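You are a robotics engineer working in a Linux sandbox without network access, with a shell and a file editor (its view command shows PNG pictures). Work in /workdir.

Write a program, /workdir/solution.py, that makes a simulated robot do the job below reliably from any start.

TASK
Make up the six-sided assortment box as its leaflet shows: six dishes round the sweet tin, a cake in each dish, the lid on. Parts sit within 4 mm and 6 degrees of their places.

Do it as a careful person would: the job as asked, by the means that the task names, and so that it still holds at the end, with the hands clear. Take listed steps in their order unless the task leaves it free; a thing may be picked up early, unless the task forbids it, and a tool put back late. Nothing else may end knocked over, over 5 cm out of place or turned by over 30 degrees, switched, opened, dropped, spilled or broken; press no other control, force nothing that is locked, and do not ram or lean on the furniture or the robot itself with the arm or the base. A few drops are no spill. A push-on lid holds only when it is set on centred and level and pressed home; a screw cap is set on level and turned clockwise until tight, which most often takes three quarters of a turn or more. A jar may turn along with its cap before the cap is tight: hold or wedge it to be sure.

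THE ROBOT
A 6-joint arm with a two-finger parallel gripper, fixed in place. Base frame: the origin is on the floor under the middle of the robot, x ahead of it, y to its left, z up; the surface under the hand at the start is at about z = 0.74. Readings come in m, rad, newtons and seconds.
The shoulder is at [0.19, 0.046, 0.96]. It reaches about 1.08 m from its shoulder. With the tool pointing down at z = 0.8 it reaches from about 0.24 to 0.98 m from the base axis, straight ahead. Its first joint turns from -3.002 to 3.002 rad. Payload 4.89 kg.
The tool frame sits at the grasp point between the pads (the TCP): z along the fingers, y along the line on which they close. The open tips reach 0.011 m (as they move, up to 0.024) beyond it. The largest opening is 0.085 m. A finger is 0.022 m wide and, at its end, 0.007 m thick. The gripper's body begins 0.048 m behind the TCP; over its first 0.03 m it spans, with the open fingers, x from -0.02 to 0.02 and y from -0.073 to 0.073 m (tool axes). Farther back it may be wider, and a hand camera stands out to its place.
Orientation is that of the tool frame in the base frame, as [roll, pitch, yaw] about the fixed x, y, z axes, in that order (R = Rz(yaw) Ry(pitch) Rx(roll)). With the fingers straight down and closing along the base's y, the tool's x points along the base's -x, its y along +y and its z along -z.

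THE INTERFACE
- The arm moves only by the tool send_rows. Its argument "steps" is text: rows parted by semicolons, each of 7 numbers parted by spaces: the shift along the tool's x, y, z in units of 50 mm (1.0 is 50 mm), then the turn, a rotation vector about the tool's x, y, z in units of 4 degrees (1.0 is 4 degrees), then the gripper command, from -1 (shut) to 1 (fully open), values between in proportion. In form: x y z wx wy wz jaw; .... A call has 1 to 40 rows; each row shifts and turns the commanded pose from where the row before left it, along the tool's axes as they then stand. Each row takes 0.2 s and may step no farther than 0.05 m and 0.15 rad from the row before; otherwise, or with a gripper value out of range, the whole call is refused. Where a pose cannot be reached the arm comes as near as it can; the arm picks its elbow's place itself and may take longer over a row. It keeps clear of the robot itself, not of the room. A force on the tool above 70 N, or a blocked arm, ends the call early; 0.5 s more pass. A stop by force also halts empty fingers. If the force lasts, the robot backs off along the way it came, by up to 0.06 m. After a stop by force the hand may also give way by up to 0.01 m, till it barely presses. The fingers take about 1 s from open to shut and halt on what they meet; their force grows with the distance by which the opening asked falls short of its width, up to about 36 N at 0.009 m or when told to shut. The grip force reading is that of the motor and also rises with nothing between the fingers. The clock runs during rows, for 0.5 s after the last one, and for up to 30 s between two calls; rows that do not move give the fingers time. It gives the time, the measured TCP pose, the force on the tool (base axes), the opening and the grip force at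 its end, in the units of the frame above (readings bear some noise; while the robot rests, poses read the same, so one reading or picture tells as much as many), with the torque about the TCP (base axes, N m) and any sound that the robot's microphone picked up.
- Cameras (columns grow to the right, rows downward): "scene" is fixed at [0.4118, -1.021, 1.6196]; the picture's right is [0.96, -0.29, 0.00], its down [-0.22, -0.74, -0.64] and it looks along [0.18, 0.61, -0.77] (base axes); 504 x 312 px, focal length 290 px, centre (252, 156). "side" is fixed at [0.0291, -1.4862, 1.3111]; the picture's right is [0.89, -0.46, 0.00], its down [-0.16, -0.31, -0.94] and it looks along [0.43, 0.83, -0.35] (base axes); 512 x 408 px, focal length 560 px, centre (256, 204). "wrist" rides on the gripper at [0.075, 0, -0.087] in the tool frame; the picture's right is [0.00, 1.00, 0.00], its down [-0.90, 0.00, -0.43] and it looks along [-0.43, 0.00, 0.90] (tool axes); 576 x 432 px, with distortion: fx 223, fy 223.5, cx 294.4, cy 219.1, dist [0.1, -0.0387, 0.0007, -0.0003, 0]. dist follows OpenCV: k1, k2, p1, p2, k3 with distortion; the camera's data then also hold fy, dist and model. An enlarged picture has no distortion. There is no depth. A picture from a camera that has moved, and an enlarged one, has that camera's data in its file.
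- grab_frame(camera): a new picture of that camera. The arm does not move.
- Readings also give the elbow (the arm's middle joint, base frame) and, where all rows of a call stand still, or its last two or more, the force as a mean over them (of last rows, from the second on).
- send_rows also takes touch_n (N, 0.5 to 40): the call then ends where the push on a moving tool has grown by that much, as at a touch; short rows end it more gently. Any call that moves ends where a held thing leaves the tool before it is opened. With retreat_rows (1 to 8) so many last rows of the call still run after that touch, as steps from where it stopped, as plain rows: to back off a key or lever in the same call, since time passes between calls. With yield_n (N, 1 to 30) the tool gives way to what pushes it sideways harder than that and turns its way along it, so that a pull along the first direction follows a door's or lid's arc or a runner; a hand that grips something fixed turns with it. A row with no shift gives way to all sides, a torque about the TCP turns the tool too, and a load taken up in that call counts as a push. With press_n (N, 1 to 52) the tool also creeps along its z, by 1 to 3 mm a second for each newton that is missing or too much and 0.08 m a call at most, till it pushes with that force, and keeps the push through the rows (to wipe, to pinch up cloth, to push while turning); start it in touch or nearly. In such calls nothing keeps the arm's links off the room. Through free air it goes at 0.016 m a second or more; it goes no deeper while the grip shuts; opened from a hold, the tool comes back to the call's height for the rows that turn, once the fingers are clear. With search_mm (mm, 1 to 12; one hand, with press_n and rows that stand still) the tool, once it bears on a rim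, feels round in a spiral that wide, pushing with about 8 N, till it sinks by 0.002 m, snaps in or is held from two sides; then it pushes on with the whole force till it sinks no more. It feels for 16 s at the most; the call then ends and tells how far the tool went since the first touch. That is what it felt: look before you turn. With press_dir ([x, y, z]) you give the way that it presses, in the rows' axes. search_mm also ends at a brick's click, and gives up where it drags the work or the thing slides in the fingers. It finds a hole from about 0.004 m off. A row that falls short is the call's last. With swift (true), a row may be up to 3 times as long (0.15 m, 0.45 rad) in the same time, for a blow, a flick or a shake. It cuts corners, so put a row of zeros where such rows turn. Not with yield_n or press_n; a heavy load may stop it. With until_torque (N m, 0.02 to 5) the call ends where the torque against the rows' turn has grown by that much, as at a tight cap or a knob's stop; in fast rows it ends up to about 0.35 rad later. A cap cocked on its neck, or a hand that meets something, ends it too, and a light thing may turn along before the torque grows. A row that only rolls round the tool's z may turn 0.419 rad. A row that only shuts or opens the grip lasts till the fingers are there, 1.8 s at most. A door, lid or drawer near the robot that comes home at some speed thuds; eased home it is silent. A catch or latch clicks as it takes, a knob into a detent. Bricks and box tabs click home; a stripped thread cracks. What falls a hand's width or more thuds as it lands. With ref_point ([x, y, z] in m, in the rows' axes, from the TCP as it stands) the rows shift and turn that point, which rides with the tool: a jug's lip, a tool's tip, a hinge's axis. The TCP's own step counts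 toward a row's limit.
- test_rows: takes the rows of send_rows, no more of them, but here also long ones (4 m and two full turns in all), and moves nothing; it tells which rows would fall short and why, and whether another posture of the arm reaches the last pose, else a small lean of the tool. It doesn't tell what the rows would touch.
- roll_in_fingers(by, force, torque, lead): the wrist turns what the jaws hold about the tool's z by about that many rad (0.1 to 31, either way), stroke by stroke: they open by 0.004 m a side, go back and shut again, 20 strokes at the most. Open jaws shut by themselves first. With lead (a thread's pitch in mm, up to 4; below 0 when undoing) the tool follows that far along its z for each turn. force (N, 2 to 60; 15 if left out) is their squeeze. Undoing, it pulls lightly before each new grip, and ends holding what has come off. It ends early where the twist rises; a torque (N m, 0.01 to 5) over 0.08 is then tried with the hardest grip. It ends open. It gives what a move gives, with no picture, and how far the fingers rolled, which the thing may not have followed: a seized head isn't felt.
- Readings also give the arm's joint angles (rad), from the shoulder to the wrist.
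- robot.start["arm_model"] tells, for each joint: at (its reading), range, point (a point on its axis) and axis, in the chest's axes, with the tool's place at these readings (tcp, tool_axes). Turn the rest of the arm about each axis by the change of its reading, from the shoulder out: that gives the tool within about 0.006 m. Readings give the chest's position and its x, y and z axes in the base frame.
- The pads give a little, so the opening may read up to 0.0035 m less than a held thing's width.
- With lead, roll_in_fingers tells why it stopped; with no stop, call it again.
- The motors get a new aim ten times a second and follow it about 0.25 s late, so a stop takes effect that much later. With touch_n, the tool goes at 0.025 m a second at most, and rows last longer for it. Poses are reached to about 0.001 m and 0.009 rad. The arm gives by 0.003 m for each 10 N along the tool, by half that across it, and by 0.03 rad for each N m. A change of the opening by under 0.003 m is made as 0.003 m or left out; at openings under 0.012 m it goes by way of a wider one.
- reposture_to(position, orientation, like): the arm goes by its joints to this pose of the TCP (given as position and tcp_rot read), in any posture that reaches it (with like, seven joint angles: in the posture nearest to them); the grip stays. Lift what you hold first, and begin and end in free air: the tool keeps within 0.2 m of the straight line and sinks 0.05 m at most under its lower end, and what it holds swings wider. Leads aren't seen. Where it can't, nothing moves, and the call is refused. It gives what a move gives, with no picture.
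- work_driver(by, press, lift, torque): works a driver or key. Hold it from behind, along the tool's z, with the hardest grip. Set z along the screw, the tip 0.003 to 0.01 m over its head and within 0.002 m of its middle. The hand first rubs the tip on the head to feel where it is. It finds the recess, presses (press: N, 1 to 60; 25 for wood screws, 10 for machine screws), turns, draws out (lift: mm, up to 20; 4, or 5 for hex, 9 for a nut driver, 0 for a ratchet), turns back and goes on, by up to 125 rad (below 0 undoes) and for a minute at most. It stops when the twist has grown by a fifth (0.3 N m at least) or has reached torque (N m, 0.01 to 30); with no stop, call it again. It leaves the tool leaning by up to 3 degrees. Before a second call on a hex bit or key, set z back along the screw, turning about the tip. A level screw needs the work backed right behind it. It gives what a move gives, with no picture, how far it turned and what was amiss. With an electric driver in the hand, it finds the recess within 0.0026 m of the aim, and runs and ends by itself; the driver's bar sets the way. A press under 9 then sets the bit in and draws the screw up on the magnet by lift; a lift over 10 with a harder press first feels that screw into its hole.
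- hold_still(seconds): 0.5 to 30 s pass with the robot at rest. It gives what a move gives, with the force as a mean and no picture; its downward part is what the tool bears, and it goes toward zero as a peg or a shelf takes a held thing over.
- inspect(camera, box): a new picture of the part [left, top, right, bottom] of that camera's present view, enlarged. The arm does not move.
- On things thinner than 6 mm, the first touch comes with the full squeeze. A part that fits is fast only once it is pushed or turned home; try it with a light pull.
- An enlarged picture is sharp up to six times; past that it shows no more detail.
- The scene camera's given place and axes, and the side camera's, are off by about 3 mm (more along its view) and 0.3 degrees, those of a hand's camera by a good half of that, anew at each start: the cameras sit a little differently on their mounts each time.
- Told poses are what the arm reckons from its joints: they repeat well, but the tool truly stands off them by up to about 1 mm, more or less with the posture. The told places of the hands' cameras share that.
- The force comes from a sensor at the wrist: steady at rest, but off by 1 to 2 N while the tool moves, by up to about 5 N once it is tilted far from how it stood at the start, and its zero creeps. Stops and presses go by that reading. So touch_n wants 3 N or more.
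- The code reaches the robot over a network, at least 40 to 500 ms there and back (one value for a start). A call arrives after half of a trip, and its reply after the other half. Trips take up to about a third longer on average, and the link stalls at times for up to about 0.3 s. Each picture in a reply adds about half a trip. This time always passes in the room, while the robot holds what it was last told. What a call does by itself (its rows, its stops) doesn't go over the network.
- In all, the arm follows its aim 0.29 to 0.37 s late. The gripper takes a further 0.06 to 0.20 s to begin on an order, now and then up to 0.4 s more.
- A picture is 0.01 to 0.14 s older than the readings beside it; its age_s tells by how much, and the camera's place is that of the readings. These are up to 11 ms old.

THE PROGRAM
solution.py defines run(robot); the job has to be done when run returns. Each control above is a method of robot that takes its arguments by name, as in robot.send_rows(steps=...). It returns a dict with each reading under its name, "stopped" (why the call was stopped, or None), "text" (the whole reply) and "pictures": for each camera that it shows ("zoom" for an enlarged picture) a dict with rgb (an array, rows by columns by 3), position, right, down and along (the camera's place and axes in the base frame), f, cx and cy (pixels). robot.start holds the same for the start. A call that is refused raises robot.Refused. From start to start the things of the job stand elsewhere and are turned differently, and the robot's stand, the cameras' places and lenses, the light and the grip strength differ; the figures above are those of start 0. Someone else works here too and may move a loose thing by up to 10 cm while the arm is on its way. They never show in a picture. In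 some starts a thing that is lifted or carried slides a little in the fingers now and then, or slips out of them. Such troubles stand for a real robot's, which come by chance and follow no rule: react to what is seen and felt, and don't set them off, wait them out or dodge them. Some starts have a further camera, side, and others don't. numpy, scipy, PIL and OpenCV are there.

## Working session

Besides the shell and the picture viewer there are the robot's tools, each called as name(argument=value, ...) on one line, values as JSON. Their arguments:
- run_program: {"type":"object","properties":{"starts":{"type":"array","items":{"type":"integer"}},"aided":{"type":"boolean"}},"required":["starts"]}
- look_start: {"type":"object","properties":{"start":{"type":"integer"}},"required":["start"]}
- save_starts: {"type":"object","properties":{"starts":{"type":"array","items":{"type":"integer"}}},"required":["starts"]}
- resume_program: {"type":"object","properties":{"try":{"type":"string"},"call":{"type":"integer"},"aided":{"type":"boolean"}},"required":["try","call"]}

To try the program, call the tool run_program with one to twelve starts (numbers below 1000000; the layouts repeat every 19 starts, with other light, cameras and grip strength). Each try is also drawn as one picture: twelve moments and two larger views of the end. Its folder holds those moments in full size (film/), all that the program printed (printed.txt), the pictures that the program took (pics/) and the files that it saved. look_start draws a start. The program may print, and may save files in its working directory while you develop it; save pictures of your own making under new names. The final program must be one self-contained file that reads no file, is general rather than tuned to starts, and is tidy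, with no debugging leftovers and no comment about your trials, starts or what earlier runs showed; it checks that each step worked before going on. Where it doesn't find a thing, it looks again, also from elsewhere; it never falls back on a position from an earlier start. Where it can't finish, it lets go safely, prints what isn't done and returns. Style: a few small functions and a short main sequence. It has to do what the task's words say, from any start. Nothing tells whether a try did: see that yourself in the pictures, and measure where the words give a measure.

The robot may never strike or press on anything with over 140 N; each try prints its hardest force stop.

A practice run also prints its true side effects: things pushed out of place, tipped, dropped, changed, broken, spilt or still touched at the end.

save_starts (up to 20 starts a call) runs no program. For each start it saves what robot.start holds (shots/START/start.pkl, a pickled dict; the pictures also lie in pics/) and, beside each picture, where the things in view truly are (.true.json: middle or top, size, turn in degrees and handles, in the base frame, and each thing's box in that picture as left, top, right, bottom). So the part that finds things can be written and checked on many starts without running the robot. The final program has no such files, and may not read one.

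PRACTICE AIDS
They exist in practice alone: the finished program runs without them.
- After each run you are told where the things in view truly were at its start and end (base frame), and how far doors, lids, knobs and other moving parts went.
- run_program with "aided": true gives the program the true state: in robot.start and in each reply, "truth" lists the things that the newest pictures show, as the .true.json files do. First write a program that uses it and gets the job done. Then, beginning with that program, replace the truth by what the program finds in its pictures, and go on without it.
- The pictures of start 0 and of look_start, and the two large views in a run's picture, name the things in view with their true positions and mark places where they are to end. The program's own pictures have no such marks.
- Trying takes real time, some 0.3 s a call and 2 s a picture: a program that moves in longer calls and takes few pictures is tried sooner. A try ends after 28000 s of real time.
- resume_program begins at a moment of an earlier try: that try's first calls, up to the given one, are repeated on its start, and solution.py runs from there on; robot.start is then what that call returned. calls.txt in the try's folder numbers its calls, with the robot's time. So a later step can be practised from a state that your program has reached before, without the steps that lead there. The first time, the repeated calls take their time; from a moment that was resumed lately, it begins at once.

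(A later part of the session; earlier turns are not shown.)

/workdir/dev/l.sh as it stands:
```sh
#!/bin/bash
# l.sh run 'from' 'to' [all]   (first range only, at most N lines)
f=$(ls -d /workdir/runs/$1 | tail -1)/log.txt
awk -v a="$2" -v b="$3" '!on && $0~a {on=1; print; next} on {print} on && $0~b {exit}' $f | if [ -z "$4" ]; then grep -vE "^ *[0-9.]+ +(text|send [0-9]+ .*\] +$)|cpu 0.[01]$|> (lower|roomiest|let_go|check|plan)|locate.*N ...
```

run_program(starts=[37,20,30,33,35,28], aided=true)

```text
start 37: the program ran to its end; ended at 1191 s after 600 calls; force stops 0; side effects: none; picture: runs/024_start37/film.png
truly, at the start (base frame, m): assortment box base middle [0.768, -0.408, 0.752], turned -87.0 degrees; wedge dish middle [0.447, -0.235, 0.749], turned 135.0 degrees; wedge dish middle [0.708, 0.0, 0.749], turned 127.0 degrees; wedge dish middle [0.659, -0.181, 0.749], turned 81.0 degrees; wedge dish middle [0.506, 0.018, 0.749], turned -84.0 degrees; wedge dish middle [0.834, -0.159, 0.749], turned -90.0 degrees; wedge dish middle [0.939, -0.058, 0.749], turned 83.0 degrees; lotus cake middle [0.572, -0.496, 0.761], turned -101.0 degrees; mung bean cake middle [0.487, -0.841, 0.755], turned -144.0 degrees; taro cake middle [0.471, -0.386, 0.755], turned 79.0 degrees; lotus cake middle [0.565, -0.656, 0.761], turned -16.0 degrees; mung bean cake middle [0.549, -0.58, 0.76], turned 150.0 degrees; taro cake middle [0.411, -0.624, 0.755], turned -10.0 degrees; round sweet tin middle [0.774, -0.705, 0.762], turned -104.0 degrees; assortment box lid middle [0.779, -0.701, 0.778], turned -61.0 degrees; cake board middle [0.582, -0.61, 0.743], turned -90.0 degrees
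truly, at the end (base frame, m): assortment box base middle [0.768, -0.408, 0.752], turned -87.0 degrees; wedge dish middle [0.731, -0.349, 0.754], turned 33.0 degrees; wedge dish middle [0.698, -0.412, 0.754], turned 93.0 degrees; wedge dish middle [0.8, -0.346, 0.754], turned -27.0 degrees; wedge dish middle [0.735, -0.47, 0.754], turned 153.0 degrees; wedge dish middle [0.837, -0.405, 0.754], turned -87.0 degrees; wedge dish middle [0.806, -0.467, 0.754], turned -147.0 degrees; lotus cake middle [0.573, -0.496, 0.76], turned -101.0 degrees; mung bean cake middle [0.487, -0.841, 0.755], turned -144.0 degrees; taro cake middle [0.468, -0.386, 0.755], turned 79.0 degrees; lotus cake middle [0.565, -0.656, 0.761], turned -16.0 degrees; mung bean cake middle [0.549, -0.58, 0.76], turned 150.0 degrees; taro cake middle [0.411, -0.624, 0.755], turned -10.0 degrees; round sweet tin middle [0.774, -0.705, 0.762], turned -104.0 degrees; assortment box lid middle [0.619, -0.383, 0.803], turned -61.0 degrees; cake board middle [0.582, -0.61, 0.743], turned -90.0 degrees
Part 1: the move was stopped: forced drop.
Part 5: the move was stopped: forced drop.
Part 6: the move was stopped: forced drop.
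Part 7: the move was stopped: forced drop.
Part 7: the lid no longer lies where it was.
Part 7: the lid no longer lies where it was.
Part 7: the fingers met something on the way to the lid.
Part 7: the fingers met something on the way to the lid.
Part 7: the fingers met something on the way to the lid.
Part 7: the fingers met something on the way to the lid.
Part 7: the fingers met something on the way to the lid.
Part 7: the fingers met something on the way to the lid.
Part 7: the fingers met something on the way to the lid.
Part 7: the fingers met something on the way to the lid.
Part 7: the fingers met something on the way to the lid.
Not done: the tin could not be put in its place. Still to pack: dish, tin, lotus, mung, taro, lotus, mung, taro, lid
t 1191 views 240 packed 5
err d1.1/0 d0.4/0 d1.2/0 d0.3/0 d1.3/0 d0.3/0 t297.1/0 l285.1/14 m348.0/3 t262.4/14 l146.6/14 m212.8/3 t351.3/14 l151.1/26

start 20: the program ran to its end; ended at 694 s after 387 calls; force stops 0; side effects: none; picture: runs/024_start20/film.png
truly, at the start (base frame, m): assortment box base middle [0.763, 0.089, 0.752], turned -93.0 degrees; wedge dish middle [0.531, 0.35, 0.749], turned -59.0 degrees; wedge dish middle [0.545, 0.501, 0.749], turned 90.0 degrees; wedge dish middle [0.716, 0.319, 0.749], turned 103.0 degrees; wedge dish middle [0.689, 0.478, 0.749], turned -112.0 degrees; wedge dish middle [0.834, 0.323, 0.749], turned -91.0 degrees; wedge dish middle [0.928, 0.479, 0.749], turned 118.0 degrees; lotus cake middle [0.462, 0.142, 0.755], turned -150.0 degrees; mung bean cake middle [0.485, -0.144, 0.755], turned 123.0 degrees; taro cake middle [0.576, -0.241, 0.761], turned -174.0 degrees; lotus cake middle [0.482, -0.009, 0.755], turned -22.0 degrees; mung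 bean cake middle [0.587, 0.163, 0.755], turned 31.0 degrees; taro cake middle [0.547, -0.307, 0.76], turned 100.0 degrees; round sweet tin middle [0.783, -0.224, 0.762], turned -93.0 degrees; assortment box lid middle [0.78, -0.185, 0.778], turned -60.0 degrees; cake board middle [0.582, -0.11, 0.743], turned -90.0 degrees
truly, at the end (base frame, m): assortment box base middle [0.765, 0.091, 0.752], turned -94.0 degrees; wedge dish middle [0.806, -0.153, 0.749], turned -126.0 degrees; wedge dish middle [0.695, 0.096, 0.754], turned 86.0 degrees; wedge dish middle [0.812, -0.084, 0.749], turned -66.0 degrees; wedge dish middle [0.735, 0.154, 0.754], turned 26.0 degrees; wedge dish middle [0.805, 0.149, 0.754], turned -34.0 degrees; wedge dish middle [0.725, 0.035, 0.754], turned 146.0 degrees; lotus cake middle [0.462, 0.142, 0.755], turned -150.0 degrees; mung bean cake middle [0.485, -0.144, 0.755], turned 123.0 degrees; taro cake middle [0.576, -0.241, 0.761], turned -174.0 degrees; lotus cake middle [0.482, -0.009, 0.755], turned -22.0 degrees; mung bean cake middle [0.587, 0.163, 0.755], turned 31.0 degrees; taro cake middle [0.547, -0.307, 0.76], turned 100.0 degrees; round sweet tin middle [0.766, 0.092, 0.767], turned -60.0 degrees; assortment box lid middle [0.633, 0.315, 0.778], turned -59.0 degrees; assortment box leaflet middle [1.014, 0.1, 0.873], turned -90.0 degrees
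Part 2: the move was stopped: forced drop.
Part 3: the dish no longer lies where it was.
Part 5: the move was stopped: forced drop.
Part 6: the move was stopped: forced drop.
Part 7: the move was stopped: forced drop.
Part 7: the move was stopped: forced drop.
Part 4: the dish cannot be moved aside.
Part 4: the camera cannot get over the place.
Part 4: the camera cannot get over the place.
Part 4: the camera cannot get over the place.
Part 4: the camera cannot get over the place.
Part 4: the camera cannot get over the place.
Part 4: the camera cannot get over the place.
Part 4: the camera cannot get over the place.
Part 4: the camera cannot get over the place.
Part 4: the camera cannot get over the place.
Part 4: the camera cannot get over the place.
Not done: the dish could not be put in its place. Still to pack: dish, dish, lotus, mung, taro, lotus, mung, taro, lid
t 694 views 131 packed 5
err d69.6/0 d0.9/0 d0.7/0 d0.2/0 d2.2/0 d71.0/0 t1.4/0 l370.2/12 m220.2/5 t428.8/20 l232.7/4 m191.1/5 t345.3/20 l260.0/25

start 30: the program ran to its end; ended at 1919 s after 1155 calls; force stops 0; side effects: none; picture: runs/024_start30/film.png
truly, at the start (base frame, m): assortment box base middle [0.767, -0.408, 0.752], turned -85.0 degrees; wedge dish middle [0.569, -0.175, 0.749], turned -171.0 degrees; wedge dish middle [0.595, -0.018, 0.749], turned 97.0 degrees; wedge dish middle [0.72, -0.17, 0.749], turned 84.0 degrees; wedge dish middle [0.736, 0.0, 0.749], turned -100.0 degrees; wedge dish middle [0.825, -0.171, 0.749], turned -83.0 degrees; wedge dish middle [0.98, -0.042, 0.749], turned 165.0 degrees; lotus cake middle [0.489, -0.479, 0.755], turned 57.0 degrees; mung bean cake middle [0.479, -0.402, 0.755], turned 89.0 degrees; taro cake middle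 [0.591, -0.3, 0.755], turned 35.0 degrees; lotus cake middle [0.395, -0.604, 0.755], turned -60.0 degrees; mung bean cake middle [0.471, -0.336, 0.755], turned 80.0 degrees; taro cake middle [0.556, -0.599, 0.761], turned 39.0 degrees; round sweet tin middle [0.698, -0.699, 0.762], turned -114.0 degrees; assortment box lid middle [0.78, -0.685, 0.778], turned -60.0 degrees; cake board middle [0.582, -0.61, 0.743], turned -90.0 degrees
truly, at the end (base frame, m): assortment box base middle [0.766, -0.407, 0.752], turned -85.0 degrees; wedge dish middle [0.727, -0.349, 0.754], turned 35.0 degrees; wedge dish middle [0.697, -0.415, 0.754], turned 95.0 degrees; wedge dish middle [0.796, -0.344, 0.754], turned -25.0 degrees; wedge dish middle [0.737, -0.47, 0.754], turned 155.0 degrees; wedge dish middle [0.835, -0.401, 0.754], turned -85.0 degrees; wedge dish middle [0.806, -0.464, 0.754], turned -145.0 degrees; lotus cake middle [0.842, -0.4, 0.764], turned 35.0 degrees; mung bean cake middle [0.734, -0.475, 0.764], turned 35.0 degrees; taro cake middle [0.723, -0.345, 0.764], turned 35.0 degrees; lotus cake middle [0.693, -0.419, 0.764], turned -85.0 degrees; mung bean cake middle [0.798, -0.337, 0.764], turned 94.0 degrees; taro cake middle [0.81, -0.467, 0.764], turned 36.0 degrees; round sweet tin middle [0.767, -0.405, 0.767], turned -108.0 degrees; assortment box lid middle [0.767, -0.407, 0.79], turned -85.0 degrees
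Part 4: the move was stopped: stopped in row 5: the held thing left the tool; the commanded pose is now the measured one.
Part 4: the move was stopped: forced drop.
Part 5: the dish hangs askew in the fingers.
Part 7: the move was stopped: forced drop.
Part 7: the move was stopped: forced drop.
Part 8: the move was stopped: forced drop.
Part 10: the move was stopped: forced drop.
Part 11: the move was stopped: forced drop.
Part 12: the move was stopped: forced drop.
Part 14: the move was stopped: forced drop.
Part 14: the lid does not go down into its place.
Part 14: the move was stopped: forced drop.
Part 11: no lotus was found.
Part 11: no lotus was found.
Part 11: no lotus was found.
Part 11: no lotus was found.
Part 11: no lotus was found.
Part 11: no lotus was found.
Part 11: no lotus was found.
Part 11: no lotus was found.
Part 11: no lotus was found.
Part 11: no lotus was found.
Part 11: no lotus was found.
Part 11: no lotus was found.
Not done: the lotus could not be put in its place. Still to pack: lotus
t 1918 views 439 packed 13
err d0.7/0 d0.6/0 d1.3/0 d2.0/0 d0.7/0 d0.4/0 t2.2/0 l1.4/0 m2.0/1 t0.6/0 l5.7/0 m0.3/0 t1.7/1 l1.0/0

start 33: the program ran to its end; ended at 1544 s after 868 calls; force stops 0; side effects: none; picture: runs/024_start33/film.png
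truly, at the start (base frame, m): assortment box base middle [0.756, -0.033, 0.752], turned -90.0 degrees; wedge dish middle [0.611, 0.193, 0.749], turned -94.0 degrees; wedge dish middle [0.464, 0.33, 0.749], turned 137.0 degrees; wedge dish middle [0.928, 0.365, 0.749], turned -74.0 degrees; wedge dish middle [0.715, 0.362, 0.749], turned 87.0 degrees; wedge dish middle [0.769, 0.223, 0.749], turned -160.0 degrees; wedge dish middle [0.819, 0.38, 0.749], turned 93.0 degrees; lotus cake middle [0.502, -0.049, 0.755], turned 112.0 degrees; mung bean cake middle [0.434, -0.216, 0.755], turned 84.0 degrees; taro cake middle [0.491, 0.051, 0.755], turned -73.0 degrees; lotus cake middle [0.49, -0.129, 0.755], turned 84.0 degrees; mung bean cake middle [0.476, -0.357, 0.755], turned -124.0 degrees; taro cake middle [0.472, -0.504, 0.755], turned -46.0 degrees; round sweet tin middle [0.781, -0.314, 0.762], turned -106.0 degrees; assortment box lid middle [0.78, -0.285, 0.778], turned -60.0 degrees; cake board middle [0.582, -0.21, 0.743], turned -90.0 degrees
truly, at the end (base frame, m): assortment box base middle [0.755, -0.033, 0.752], turned -90.0 degrees; wedge dish middle [0.791, 0.027, 0.754], turned -30.0 degrees; wedge dish middle [0.721, 0.028, 0.754], turned 30.0 degrees; wedge dish middle [0.72, -0.094, 0.754], turned 150.0 degrees; wedge dish middle [0.789, -0.094, 0.754], turned -150.0 degrees; wedge dish middle [0.825, -0.034, 0.754], turned -90.0 degrees; wedge dish middle [0.685, -0.032, 0.754], turned 90.0 degrees; lotus cake middle [0.502, -0.049, 0.755], turned 112.0 degrees; mung bean cake middle [0.434, -0.216, 0.755], turned 84.0 degrees; taro cake middle [0.491, 0.051, 0.755], turned -73.0 degrees; lotus cake middle [0.49, -0.129, 0.755], turned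 84.0 degrees; mung bean cake middle [0.476, -0.357, 0.755], turned -124.0 degrees; taro cake middle [0.472, -0.504, 0.755], turned -46.0 degrees; round sweet tin middle [0.773, -0.111, 0.781], turned -108.0 degrees; assortment box lid middle [0.638, 0.127, 0.792], turned -62.0 degrees; cake board middle [0.582, -0.21, 0.743], turned -90.0 degrees
Part 3: the move was stopped: forced drop.
Part 3: the dish no longer lies where it was.
Part 4: the move was stopped: forced drop.
Part 4: the move was stopped: stopped in row 5: the held thing left the tool; the commanded pose is now the measured one.
Part 7: the move was stopped: forced drop.
Part 7: the move was stopped: forced drop.
Part 7: no tin was found.
Part 7: no tin was found.
Part 7: no tin was found.
Part 7: no tin was found.
Part 7: no tin was found.
Part 7: no tin was found.
Part 7: no tin was found.
Part 7: no tin was found.
Part 7: no tin was found.
Part 7: no tin was found.
Not done: the tin could not be put in its place. Still to pack: dish, dish, tin, lotus, mung, taro, lotus, mung, taro, lid
t 1544 views 366 packed 4
err d1.0/0 d1.2/0 d1.1/0 d1.0/0 d0.4/0 d1.1/0 t80.0/0 l328.4/22 m435.9/6 t227.3/17 l178.7/22 m307.1/6 t336.3/17 l198.2/28

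start 35: the program ran to its end; ended at 1827 s after 912 calls; force stops 0; side effects: none; picture: runs/024_start35/film.png
truly, at the start (base frame, m): assortment box base middle [0.774, -0.315, 0.752], turned -90.0 degrees; wedge dish middle [0.482, 0.016, 0.749], turned -95.0 degrees; wedge dish middle [0.592, -0.008, 0.749], turned -85.0 degrees; wedge dish middle [0.708, -0.076, 0.749], turned 73.0 degrees; wedge dish middle [0.714, 0.087, 0.749], turned -102.0 degrees; wedge dish middle [0.856, -0.055, 0.749], turned -86.0 degrees; wedge dish middle [0.923, 0.117, 0.749], turned 123.0 degrees; lotus cake middle [0.565, -0.144, 0.755], turned 59.0 degrees; mung bean cake middle [0.449, -0.34, 0.755], turned -77.0 degrees; taro cake middle [0.506, -0.229, 0.755], turned -98.0 degrees; lotus cake middle [0.549, -0.349, 0.76], turned -118.0 degrees; mung bean cake middle [0.572, -0.623, 0.761], turned -109.0 degrees; taro cake middle [0.543, -0.702, 0.759], turned 139.0 degrees; round sweet tin middle [0.73, -0.634, 0.762], turned -94.0 degrees; assortment box lid middle [0.78, -0.585, 0.778], turned -60.0 degrees; flat sweet carton middle [0.74, 0.27, 0.785], turned 0.0 degrees
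truly, at the end (base frame, m): assortment box base middle [0.771, -0.316, 0.752], turned -89.0 degrees; wedge dish middle [0.701, -0.316, 0.754], turned 91.0 degrees; wedge dish middle [0.737, -0.255, 0.754], turned 31.0 degrees; wedge dish middle [0.806, -0.256, 0.754], turned -29.0 degrees; wedge dish middle [0.736, -0.375, 0.754], turned 151.0 degrees; wedge dish middle [0.841, -0.316, 0.754], turned -89.0 degrees; wedge dish middle [0.807, -0.376, 0.754], turned -149.0 degrees; lotus cake middle [0.565, -0.144, 0.755], turned 59.0 degrees; mung bean cake middle [0.449, -0.34, 0.755], turned -77.0 degrees; taro cake middle [0.506, -0.229, 0.755], turned -98.0 degrees; lotus cake middle [0.549, -0.349, 0.76], turned -118.0 degrees; mung bean cake middle [0.572, -0.623, 0.761], turned -109.0 degrees; taro cake middle [0.543, -0.702, 0.759], turned 139.0 degrees; round sweet tin middle [0.73, -0.378, 0.78], turned -94.0 degrees; assortment box lid middle [0.398, -0.588, 0.778], turned -59.0 degrees
Part 5: the move was stopped: forced drop.
Part 6: the move was stopped: forced drop.
Part 7: the move was stopped: forced drop.
Part 7: the move was stopped: forced drop.
Part 7: no tin was found.
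Part 7: no tin was found.
Part 7: no tin was found.
Part 7: no tin was found.
Part 7: no tin was found.
Part 7: no tin was found.
Part 7: no tin was found.
Part 7: no tin was found.
Part 7: no tin was found.
Part 7: no tin was found.
Not done: the tin could not be put in its place. Still to pack: tin, lotus, mung, taro, lotus, mung, taro, lid
t 1826 views 387 packed 6
err d1.2/0 d1.6/0 d2.3/0 d1.2/0 d2.5/0 d0.1/0 t74.3/0 l299.0/29 m369.4/12 t227.5/9 l150.4/29 m288.7/12 t339.2/9 l461.6/30

start 28: the program ran to its end; ended at 468 s after 266 calls; force stops 0; side effects: none; picture: runs/024_start28/film.png
truly, at the start (base frame, m): assortment box base middle [0.87, -0.201, 0.752], turned -89.0 degrees; wedge dish middle [0.622, -0.008, 0.749], turned 88.0 degrees; wedge dish middle [0.56, 0.179, 0.749], turned -7.0 degrees; wedge dish middle [0.836, 0.025, 0.749], turned 91.0 degrees; wedge dish middle [0.773, 0.195, 0.749], turned -83.0 degrees; wedge dish middle [0.948, 0.029, 0.749], turned -101.0 degrees; wedge dish middle [0.893, 0.204, 0.749], turned 84.0 degrees; lotus cake middle [0.555, -0.212, 0.755], turned 66.0 degrees; mung bean cake middle [0.648, -0.373, 0.76], turned 8.0 degrees; taro cake middle [0.472, -0.363, 0.755], turned -141.0 degrees; lotus cake middle [0.663, -0.121, 0.755], turned 139.0 degrees; mung bean cake middle [0.569, -0.29, 0.755], turned -10.0 degrees; taro cake middle [0.668, -0.63, 0.761], turned 141.0 degrees; round sweet tin middle [0.773, -0.594, 0.762], turned -121.0 degrees; assortment box lid middle [0.88, -0.485, 0.778], turned -60.0 degrees; cake board middle [0.682, -0.41, 0.743], turned -90.0 degrees
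truly, at the end (base frame, m): assortment box base middle [0.858, -0.176, 0.752], turned -94.0 degrees; wedge dish middle [0.811, -0.033, 0.756], turned 26.0 degrees; wedge dish middle [0.56, 0.179, 0.749], turned -7.0 degrees; wedge dish middle [0.918, -0.187, 0.754], turned -103.0 degrees; wedge dish middle [0.773, 0.195, 0.749], turned -83.0 degrees; wedge dish middle [0.948, 0.029, 0.749], turned -101.0 degrees; wedge dish middle [0.893, 0.204, 0.749], turned 84.0 degrees; lotus cake middle [0.517, -0.223, 0.755], turned 71.0 degrees; mung bean cake middle [0.576, -0.391, 0.76], turned 24.0 degrees; taro cake middle [0.472, -0.363, 0.755], turned -141.0 degrees; lotus cake middle [0.626, -0.086, 0.755], turned 154.0 degrees; mung bean cake middle [0.537, -0.297, 0.755], turned -16.0 degrees; taro cake middle [0.665, -0.633, 0.761], turned 156.0 degrees; round sweet tin middle [0.767, -0.601, 0.762], turned -124.0 degrees; assortment box lid middle [0.875, -0.504, 0.778], turned -54.0 degrees; assortment box leaflet middle [1.114, -0.2, 0.873], turned -90.0 degrees
Part 2: the move was stopped: forced drop.
Part 2: the dish hangs askew in the fingers.
Part 2: the fingers met something on the way to the dish.
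Part 2: the base is not where it was.
Part 2: the base is not where it was.
Part 2: the base is not where it was.
Part 2: the base is not where it was.
Part 2: the dish hangs askew in the fingers.
Part 2: the fingers met something on the way to the dish.
Part 2: the dish hangs askew in the fingers.
Part 2: the base is not where it was.
Part 2: the dish hangs askew in the fingers.
Not done: the dish could not be put in its place. Still to pack: dish, dish, dish, dish, dish, dish, tin, lotus, mung, taro, lotus, mung, taro, lid
t 468 views 76 packed 0
err d11.6/9 d72.1/9 d81.7/0 d130.8/9 d109.7/9 d59.6/9 t434.6/0 l321.3/8 m406.5/18 t435.2/13 l178.6/8 m284.6/2 t435.6/13 l328.4/20
```

```bash
cd /workdir; for d in runs/0{15,19,23,24}_*; do grep -B3 "STOP.*left the tool" $d/log.txt | grep -E "STOP.*left" | grep -v "send 1 " | sed "s/^/${d:5} /" | cut -c1-125 | sed 's/  */ /g; s/gap.*err/err/'; done
```

```text
015_start19 73.2 send 20 [841 -384 z66.2 h1.50 l0.00 r-0.14] err [-1.3 -1.4 -0.7] [ 4.4 -0.8 -0.9] f [0.
015_start19 181.4 send 20 [841 -384 z66.2 h1.50 l0.00 r-0.13] err [-17.6 24.2 9.2] [ 3. 3.9 -7.3] f 
015_start22 65.5 send 5 [544 88 z75.8 h0.46 l0.00 r0.12] err [-0.5 0.2 0.1] [ 1. 3.8 -1.9] f [ 0.6 
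015_start23 141.8 send 5 [746 191 z75.8 h-1.60 l0.00 r0.12] err [-0.1 0.2 -0.1] [ 1.8 -7.6 4.8] f [-0.7
015_start24 117.5 send 5 [728 329 z75.8 h-1.28 l0.00 r-0.12] err [-0.5 0.2 0.1] [ 5.8 -1.8 3.9] f [0.7
015_start24 381.1 send 5 [957 452 z78.8 h0.78 l0.48 r-0.12] err [0.1 0.3 0.3] [-3.2 2.6 -3.1] f [-0.5 -1
015_start25 326.6 send 20 [755 -354 z67.1 h-0.48 l0.00 r-0.13] err [-28.7 219.4 9.3] [ 15.3 -0.5 115
015_start26 125.0 send 5 [282 500 z75.8 h1.21 l0.00 r0.12] err [ 0.8 1. -0.4] [-2.7 7. 0.7] f [ 0.2 
015_start26 203.9 send 5 [286 496 z75.8 h1.13 l0.00 r0.12] err [-0.7 0.3 -0.1] [ 0.3 -3.9 0.5] f [ 0.4 
015_start26 412.0 send 5 [547 587 z75.8 h2.33 l0.00 r-0.12] err [-0.1 -0.2 0.1] [6.1 2.3 1.9] f [ 0.1 1
019_start20 614.7 send 5 [543 -306 z87.7 h0.25 l0.00 r-0.06] err [-0.6 0.8 0.2] [ 0.3 -3.2 -0.5] f [0.
019_start23 190.6 send 5 [686 327 z75.8 h1.55 l0.00 r0.12] err [-0.3 0. 0.2] [ 1.3 -0.1 2. ] f [-0.3 
019_start24 139.3 send 5 [790 349 z75.7 h1.30 l0.00 r-0.12] err [-0.1 -0.2 0.7] [-3.8 -1.9 -1.3] f [ 0.2
019_start24 161.2 send 18 [768 120 z67.8 h-0.50 l-0.12 r0.13] err [-19.8 78.4 29.3] [ -5.3 -4.4 811.7]
019_start24 354.3 send 5 [955 454 z78.8 h-2.37 l-0.48 r0.12] err [ 0.4 -0.4 -0.4] [ 5.8 6. -2.1] f [-0.
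019_start25 141.0 send 15 [784 -300 z66.1 h-0.48 l0.00 r0.13] err [-21.8 94.3 9.5] [ -2.5 4.5 -283
019_start25 244.3 send 5 [362 -89 z78.8 h-1.42 l-0.60 r0.12] err [-0.7 0.2 -0.5] [ 3.5 -2. 3.8] f [ 1.
023_start25 439.8 send 5 [491 -319 z85.4 h1.05 l0.00 r0.00] err [-0.6 0.3 -0.1] [-2.7 3.4 3.4] f [ 0.
023_start29 223.5 send 29 [746 23 z65.7 h-0.51 l-0.01 r-0.13] err [-52.2 361.7 9.8] [ 10. 0.6 2700
023_start29 293.8 send 22 [779 24 z67.2 h0.54 l-0.00 r-0.13] err [-211.3 317.4 18.5] [ 9.5 0.1 -4
023_start31 389.8 send 5 [781 -235 z124.5 h1.05 l0.00 r0.00] err [-0.3 -0.1 -0.3] [-0.8 -1.4 3.4] f [0.
023_start31 523.9 send 11 [796 104 z48.5 h0.52 l-0.00 r0.01] err [ 1.4 0.5 -0.1] [-3.5 -2. -2. ] f [ 0
023_start34 440.2 send 23 [855 -37 z78.7 h-1.67 l0.01 r0.01] err [-83.4 -37.6 18.4] [ -2.1 -0.8 -17.6]
023_start36 392.6 send 11 [723 -54 z48.8 h1.25 l0.00 r0.01] err [-1.5 -0.5 0.5] [-0.9 -2.9 0.3] f [ 0.
023_start37 103.5 send 19 [783 -380 z65.9 h-0.47 l0.01 r0.13] err [-33.4 75.4 10.8] [ -7.3 2.1 733.5]
023_start37 257.8 send 18 [736 -410 z65.7 h1.62 l0.00 r0.13] err [ 0. 231.5 10.5] [ 3.3 -2.1 314.1] 
023_start37 413.2 send 5 [828 -55 z75.7 h-1.70 l0.00 r-0.12] err [-0. -0.4 -0.4] [-3.6 0.8 -4.8] f [0.3
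024_start30 165.2 send 5 [633 -13 z75.7 h-1.44 l-0.00 r-0.12] err [-0.4 -0.7 0.2] [-0.2 4.1 -7.6] f [ 0
024_start33 282.4 send 5 [841 286 z75.7 h-1.46 l-0.00 r-0.12] err [ 0.3 -1. -0.2] [ 2.5 3.9 -3.1] f [-0
```

View /workdir/runs/024_start28/film.png

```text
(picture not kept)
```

```bash
cd /workdir && N=400 W=140 dev/l.sh 024_start28 'DROP' 'zzz' all | grep -E "< examine|> pick_up|gap 0/.*send 1|send 1 .*gap 0/|!|see_held|STOP" | head -24
```

```text
 104.7 ! seat the move was stopped: forced drop
 106.3 send 1 [861 -153 z76.5 h-0.28 l0.01 r0.13] gap 0/0.0 F28.2 err [0. 0.1 0. ] [-0.3 -1. 2. ] f [-0.4 0.5 0.1] 
 107.2 send 1 [861 -153 z76.5 h-0.28 l0.01 r0.13] gap 0/0.0 F27.9 err [0. 0.1 0.1] [-0.3 -1. 2. ] f [-0.2 0.4 -0.1] 
 120.1 < examine dish(811.5 -58.1 z5.0 y116.9 t8.2) cpu 3.4
 120.1 > pick_up dish(811.5 -58.1 z5.0 y116.9 t8.2) [827 -88 z40.9 h0.47 l0.00 r-0.02]
 133.0 send 1 [827 -87 z41.2 h0.47 l-0.00 r-0.03] gap 0/6.7 F35.4 err [0.4 0.8 0.5] [-4.3 -1.7 11.5] f [1.3 0.4 1.4] 
 134.0 send 1 [827 -87 z41.2 h0.47 l-0.00 r-0.03] gap 0/6.7 F34.7 err [0.4 0.8 0.5] [-4.3 -1.7 11.5] f [1.2 0.4 1.8] 
 135.7 fit#27 see_held dish(813.4 -57.8 z40.0 y116.8 t9.9) q0.32 d [-0.4 -2.2 -3.5] [-0.7 1.3 -0.1]
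 138.9 fit#28 see_held dish(909.1 -140.5 z34.7 y60.3 t1.6) q0.44 d [-0.1 -2.8 -0.7] [ 1.5 0.2 -0.1]
 138.9 ! seat the dish hangs askew in the fingers
 140.2 send 1 [889 -172 z66.8 h-0.50 l-0.00 r0.11] gap 0/6.5 F34.7 err [0.1 0.1 0.1] [0. 0. 0.] f [ 0.6 0.1 -2.5] 
 141.2 send 1 [889 -172 z66.8 h-0.50 l-0.00 r0.11] gap 0/6.5 F34.8 err [0. 0.2 0.1] [0. 0. 0.] f [-0.1 0.4 -2.5] 
 161.4 < examine dish(810.4 -52.5 z0.0 y117.5 t0.0) cpu 1.1
 161.4 > pick_up dish(810.4 -52.5 z0.0 y117.5 t0.0) [828 -86 z30.8 h0.48 l-0.00 r0.12]
 167.7 send 7 [829 -86 z30.7 h0.48 l-0.00 r0.12] gap 26/25.6 F0.3 err [-0.2 -0.1 4.7] [-1. 1.1 5.3] f [-0.5 -0.3 0.8] T STOP stopped in row 
 167.7 ! pick_up the fingers met something on the way to the dish
 174.3 < examine dish(811.4 -54.3 z5.1 y117.6 t7.7) cpu 1.1
 174.3 > pick_up dish(811.4 -54.3 z5.1 y117.6 t7.7) [827 -84 z40.7 h0.48 l-0.00 r-0.01]
 186.7 send 1 [827 -83 z40.6 h0.49 l-0.01 r-0.03] gap 0/6.7 F34.5 err [-0. -0.1 -0.2] [ 4.1 -2.1 3.5] f [ 0.1 -0.1 0.3] 
 187.7 send 1 [827 -83 z40.6 h0.49 l-0.01 r-0.03] gap 0/6.7 F35.3 err [-0. -0.1 -0.2] [ 4.1 -2.1 3.5] f [0.1 0. 0.6] 
 189.4 fit#37 see_held dish(813.1 -54.1 z39.2 y117.8 t9.9) q0.33 d [-0.6 -1.2 -5.1] [-0.7 1.8 -0.1]
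 192.8 fit#38 see_held dish(900.9 -135.7 z40.3 y58.0 t2.8) q0.98 d [0.4 0.4 4.6] [-2.1 -1.4 0.1]
 192.8 ! seat the base is not where it was
 194.0 send 1 [881 -168 z66.5 h-0.55 l0.01 r0.12] gap 0/6.7 F35.1 err [0. 0.1 0.1] [ 0.5 0.8 -2. ] f [-0.2 0.3 -2.7] 
```

```bash
cd /workdir && for s in 37 20 33 35; do echo == $s; N=900 W=130 dev/l.sh 024_start$s '> fill 6' 'zzz' | grep -E "DROP|< examine|> pick_up|> set_aside|!|> fill|loose" | head -12; done
```

```text
== 37
 379.8 > fill 6
 387.1 < examine lid(778.6 -701.7 z0.0 y27.8 t0.0) cpu 0.2
 387.1 > set_aside lid(778.6 -701.7 z0.0 y27.8 t0.0)
 409.0 loose dish(733.5 -472.7 z4.2 y-115.5 t14.1) tin(775.6 -705.8 z0.0 y0.0 t0.0) lotus(562.6 -654.8 z0.0 y0.0 t0.0) lotus(571.6
 409.0 > pick_up lid(778.6 -701.7 z0.0 y27.8 t0.0) [770 -699 z82.4 h-0.26 l0.48 r0.00]
 432.3 DROP lid(596.3 -305.0 z62.1 y27.7 t0.2)
 432.3 ! set_aside the move was stopped: forced drop
 451.9 < examine lid(614.8 -373.1 z5.6 y43.7 t0.0) cpu 0.3
 451.9 > set_aside lid(614.8 -373.1 z5.6 y43.7 t0.0)
 472.9 loose dish(733.5 -472.6 z3.3 y-115.7 t12.2) tin(770.7 -702.9 z0.0 y0.0 t0.0) lotus(563.7 -654.9 z0.0 y0.0 t0.0) lotus(746.7
 472.9 > pick_up lid(614.8 -373.1 z5.6 y43.7 t0.0) [615 -373 z85.0 h0.26 l-0.00 r0.00]
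 482.5 ! pick_up the lid no longer lies where it was
== 20
 392.9 > fill 6
 399.4 < examine lid(780.0 -186.6 z0.0 y29.9 t0.0) cpu 0.2
 399.4 > set_aside lid(780.0 -186.6 z0.0 y29.9 t0.0)
 424.2 loose dish(830.6 88.7 z22.1 y-4.7 t15.0) tin(782.2 -226.0 z0.0 y0.0 t0.0) lotus(467.2 143.0 z0.0 y0.0 t0.0) lotus(488.2 -10
 424.2 > pick_up lid(780.0 -186.6 z0.0 y29.9 t0.0) [780 -187 z79.5 h2.36 l-0.00 r0.00]
 449.6 DROP lid(634.8 355.2 z31.7 y30.0 t0.3)
 449.6 ! set_aside the move was stopped: forced drop
 460.6 > pick_up tin(782.9 -225.0 z0.0 y0.0 t0.0) [783 -225 z47.4 h2.09 l-0.00 r0.00]
 473.0 DROP tin(777.0 -110.4 z74.9 y9.2 t0.5)
 473.0 ! seat the move was stopped: forced drop
 487.8 < examine tin(797.4 -183.3 z0.0 y0.0 t0.0) cpu 0.4
 487.8 > pick_up tin(797.4 -183.3 z0.0 y0.0 t0.0) [797 -183 z47.4 h2.09 l-0.00 r0.00]
== 33
 405.3 > fill 6
 409.1 < examine tin(781.8 -314.1 z0.0 y0.0 t0.0) cpu 0.2
 411.6 < examine lid(780.8 -285.5 z0.0 y30.0 t0.0) cpu 0.2
 411.6 > set_aside lid(780.8 -285.5 z0.0 y30.0 t0.0)
 434.0 loose tin(780.2 -310.8 z0.0 y0.0 t0.0) lotus(495.2 -127.8 z0.0 y0.0 t0.0) lotus(507.2 -49.8 z0.0 y0.0 t0.0) mung(477.2 -355
 434.0 > pick_up lid(780.8 -285.5 z0.0 y30.0 t0.0) [781 -286 z79.5 h0.79 l-0.00 r0.00]
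 455.1 DROP lid(608.9 193.3 z65.0 y29.9 t0.1)
 455.1 ! set_aside the move was stopped: forced drop
 466.1 > pick_up tin(781.6 -314.2 z0.0 y0.0 t0.0) [782 -314 z47.4 h0.79 l-0.00 r0.00]
 480.3 DROP tin(755.7 -33.5 z43.1 y0.0 t0.3)
 480.3 ! seat the move was stopped: forced drop
 492.1 < examine None cpu 0.2
== 35
 526.8 > fill 6
 534.2 < examine lid(780.4 -585.4 z0.0 y29.0 t0.0) cpu 0.2
 534.2 > set_aside lid(780.4 -585.4 z0.0 y29.0 t0.0)
 558.2 loose tin(725.6 -631.1 z0.0 y0.0 t0.0) lotus(545.6 -349.1 z0.0 y0.0 t0.0) lotus(566.6 -145.1 z0.0 y0.0 t0.0) mung(569.6 -62
 558.2 > pick_up lid(780.4 -585.4 z0.0 y29.0 t0.0) [778 -585 z80.6 h-0.26 l0.12 r0.00]
 580.5 DROP lid(394.4 -583.2 z32.0 y29.1 t0.5)
 580.5 ! set_aside the move was stopped: forced drop
 594.1 > pick_up tin(731.3 -634.8 z0.0 y-0.0 t0.0) [731 -633 z48.6 h1.57 l-0.12 r0.00]
 610.5 DROP tin(770.7 -316.0 z45.8 y1.0 t0.0)
 610.5 ! seat the move was stopped: forced drop
 623.5 < examine None cpu 0.2
 646.4 loose tin(571.0 -143.7 z0.0 y0.0 t0.0) lotus(547.0 -350.7 z0.0 y0.0 t0.0) lotus(565.0 -146.7 z0.0 y0.0 t0.0) mung(571.0 -62
```

```bash
cd /workdir && grep -H "review dish" runs/0{19,23,24}_*/log.txt | grep -vE "t0.0\) [01]" | sed 's/runs.//; s/.log.txt//; s/  */ /g' | cut -c1-150 | awk '{k=$1; c[k]++; if (c[k]<=4) print}' | head -40
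```

```text
019_start20: 363.4 settle#69 review dish(694.0 94.5 z5.0 y176.4 t0.0) -> dish(695.6 94.3 z14.3 y177.2 t8.4) 0.93 0.81 0.73
019_start23: 422.3 settle#70 review dish(784.8 -110.1 z5.0 y-118.8 t0.0) -> dish(783.4 -111.0 z2.5 y-118.4 t3.0) 1.00 0.87 0.86
024_start20: 360.0 settle#60 review dish(696.0 95.3 z5.0 y176.0 t0.0) -> None 0.48 0.42 0.43
024_start20: 402.7 settle#69 review dish(835.7 85.1 z5.0 y-3.8 t0.0) -> dish(830.6 88.7 z22.1 y-4.7 t15.1) 0.99 0.83 0.81
024_start20: 457.0 settle#78 review dish(796.9 27.2 z5.0 y-64.1 t0.0) -> dish(797.5 34.1 z28.1 y-64.4 t19.0) 0.99 0.87 0.89
024_start30: 203.9 settle#35 review dish(727.4 -347.9 z5.0 y125.2 t0.0) -> None 0.42 0.58 0.28
024_start30: 357.0 settle#60 review dish(736.2 -469.0 z5.0 y-114.7 t0.0) -> dish(735.8 -471.7 z4.0 y-113.6 t13.6) 0.99 0.86 0.86
024_start33: 462.6 settle#80 review dish(685.7 -32.5 z5.0 y-179.9 t0.0) -> dish(684.1 -32.1 z2.2 y-179.2 t5.6) 0.98 0.86 0.86
024_start33: 486.6 settle#84 review dish(684.3 -32.3 z2.2 y-179.2 t5.6) -> dish(683.9 -32.8 z3.0 y-178.9 t8.9) 0.96 0.86 0.86
024_start35: 423.0 settle#73 review dish(701.0 -315.5 z5.0 y-179.2 t0.0) -> dish(699.6 -315.5 z3.5 y-179.6 t4.9) 0.97 0.84 0.84
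024_start35: 438.4 settle#76 review dish(699.6 -315.5 z3.5 y-179.6 t4.9) -> dish(699.1 -315.4 z3.3 y-179.8 t7.0) 0.97 0.84 0.84
024_start37: 247.4 settle#41 review dish(731.0 -348.5 z5.0 y122.7 t0.0) -> None 0.59 0.58 0.59
024_start37: 390.5 settle#67 review dish(733.6 -469.8 z5.0 y-116.8 t0.0) -> dish(733.4 -472.7 z3.8 y-115.6 t13.8) 0.93 0.81 0.81
```

```bash
cd /workdir; N=14 W=150 dev/l.sh 024_start33 'DROP tin' 'zzz' all | grep -E "settle.*(tin|locate)|examine"; N=24 W=150 dev/l.sh 024_start35 'DROP tin' 'zzz' all | grep -E "settle.*(tin|locate)|examine"; N=44 W=150 dev/l.sh 024_start37 'DROP lid' 'zzz' all | grep -E "settle.*(knob)|examine|fit.*knob" ; grep "loose" runs/024_start20/log.txt | tail -1 | sed 's/.*tall//'
```

```text
 617.2 > examine tin(770.6 -316.3 z5.0 y1.0 t0.0)
 623.5 < examine None cpu 0.2
 439.2 > examine tin(775.6 -705.8 z0.0 y0.0 t0.0)
 445.1 < examine tin(773.9 -705.6 z0.0 y0.0 t0.0) cpu 0.1
 445.1 > examine lid(596.4 -305.0 z0.0 y27.7 t0.0)
 449.5 settle#78 locate knob(617.4 -379.0 z0.0 y0.0 t0.0) -> lid(616.1 -378.8 z24.0 y32.8 t0.0) 1.00 0.50 0.38 0.14
 451.9 settle#79 locate knob(615.1 -372.8 z0.0 y0.0 t0.0) -> lid(614.8 -373.1 z5.6 y43.7 t0.0) 0.83 0.62 0.62 0.17
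 451.9 < examine lid(614.8 -373.1 z5.6 y43.7 t0.0) cpu 0.3
 [([0.75, -0.51], 0.835), ([0.76, 0.72], 0.835), ([0.82, -0.13], 1.01), ([1.03, 0.09], 1.01)]
```

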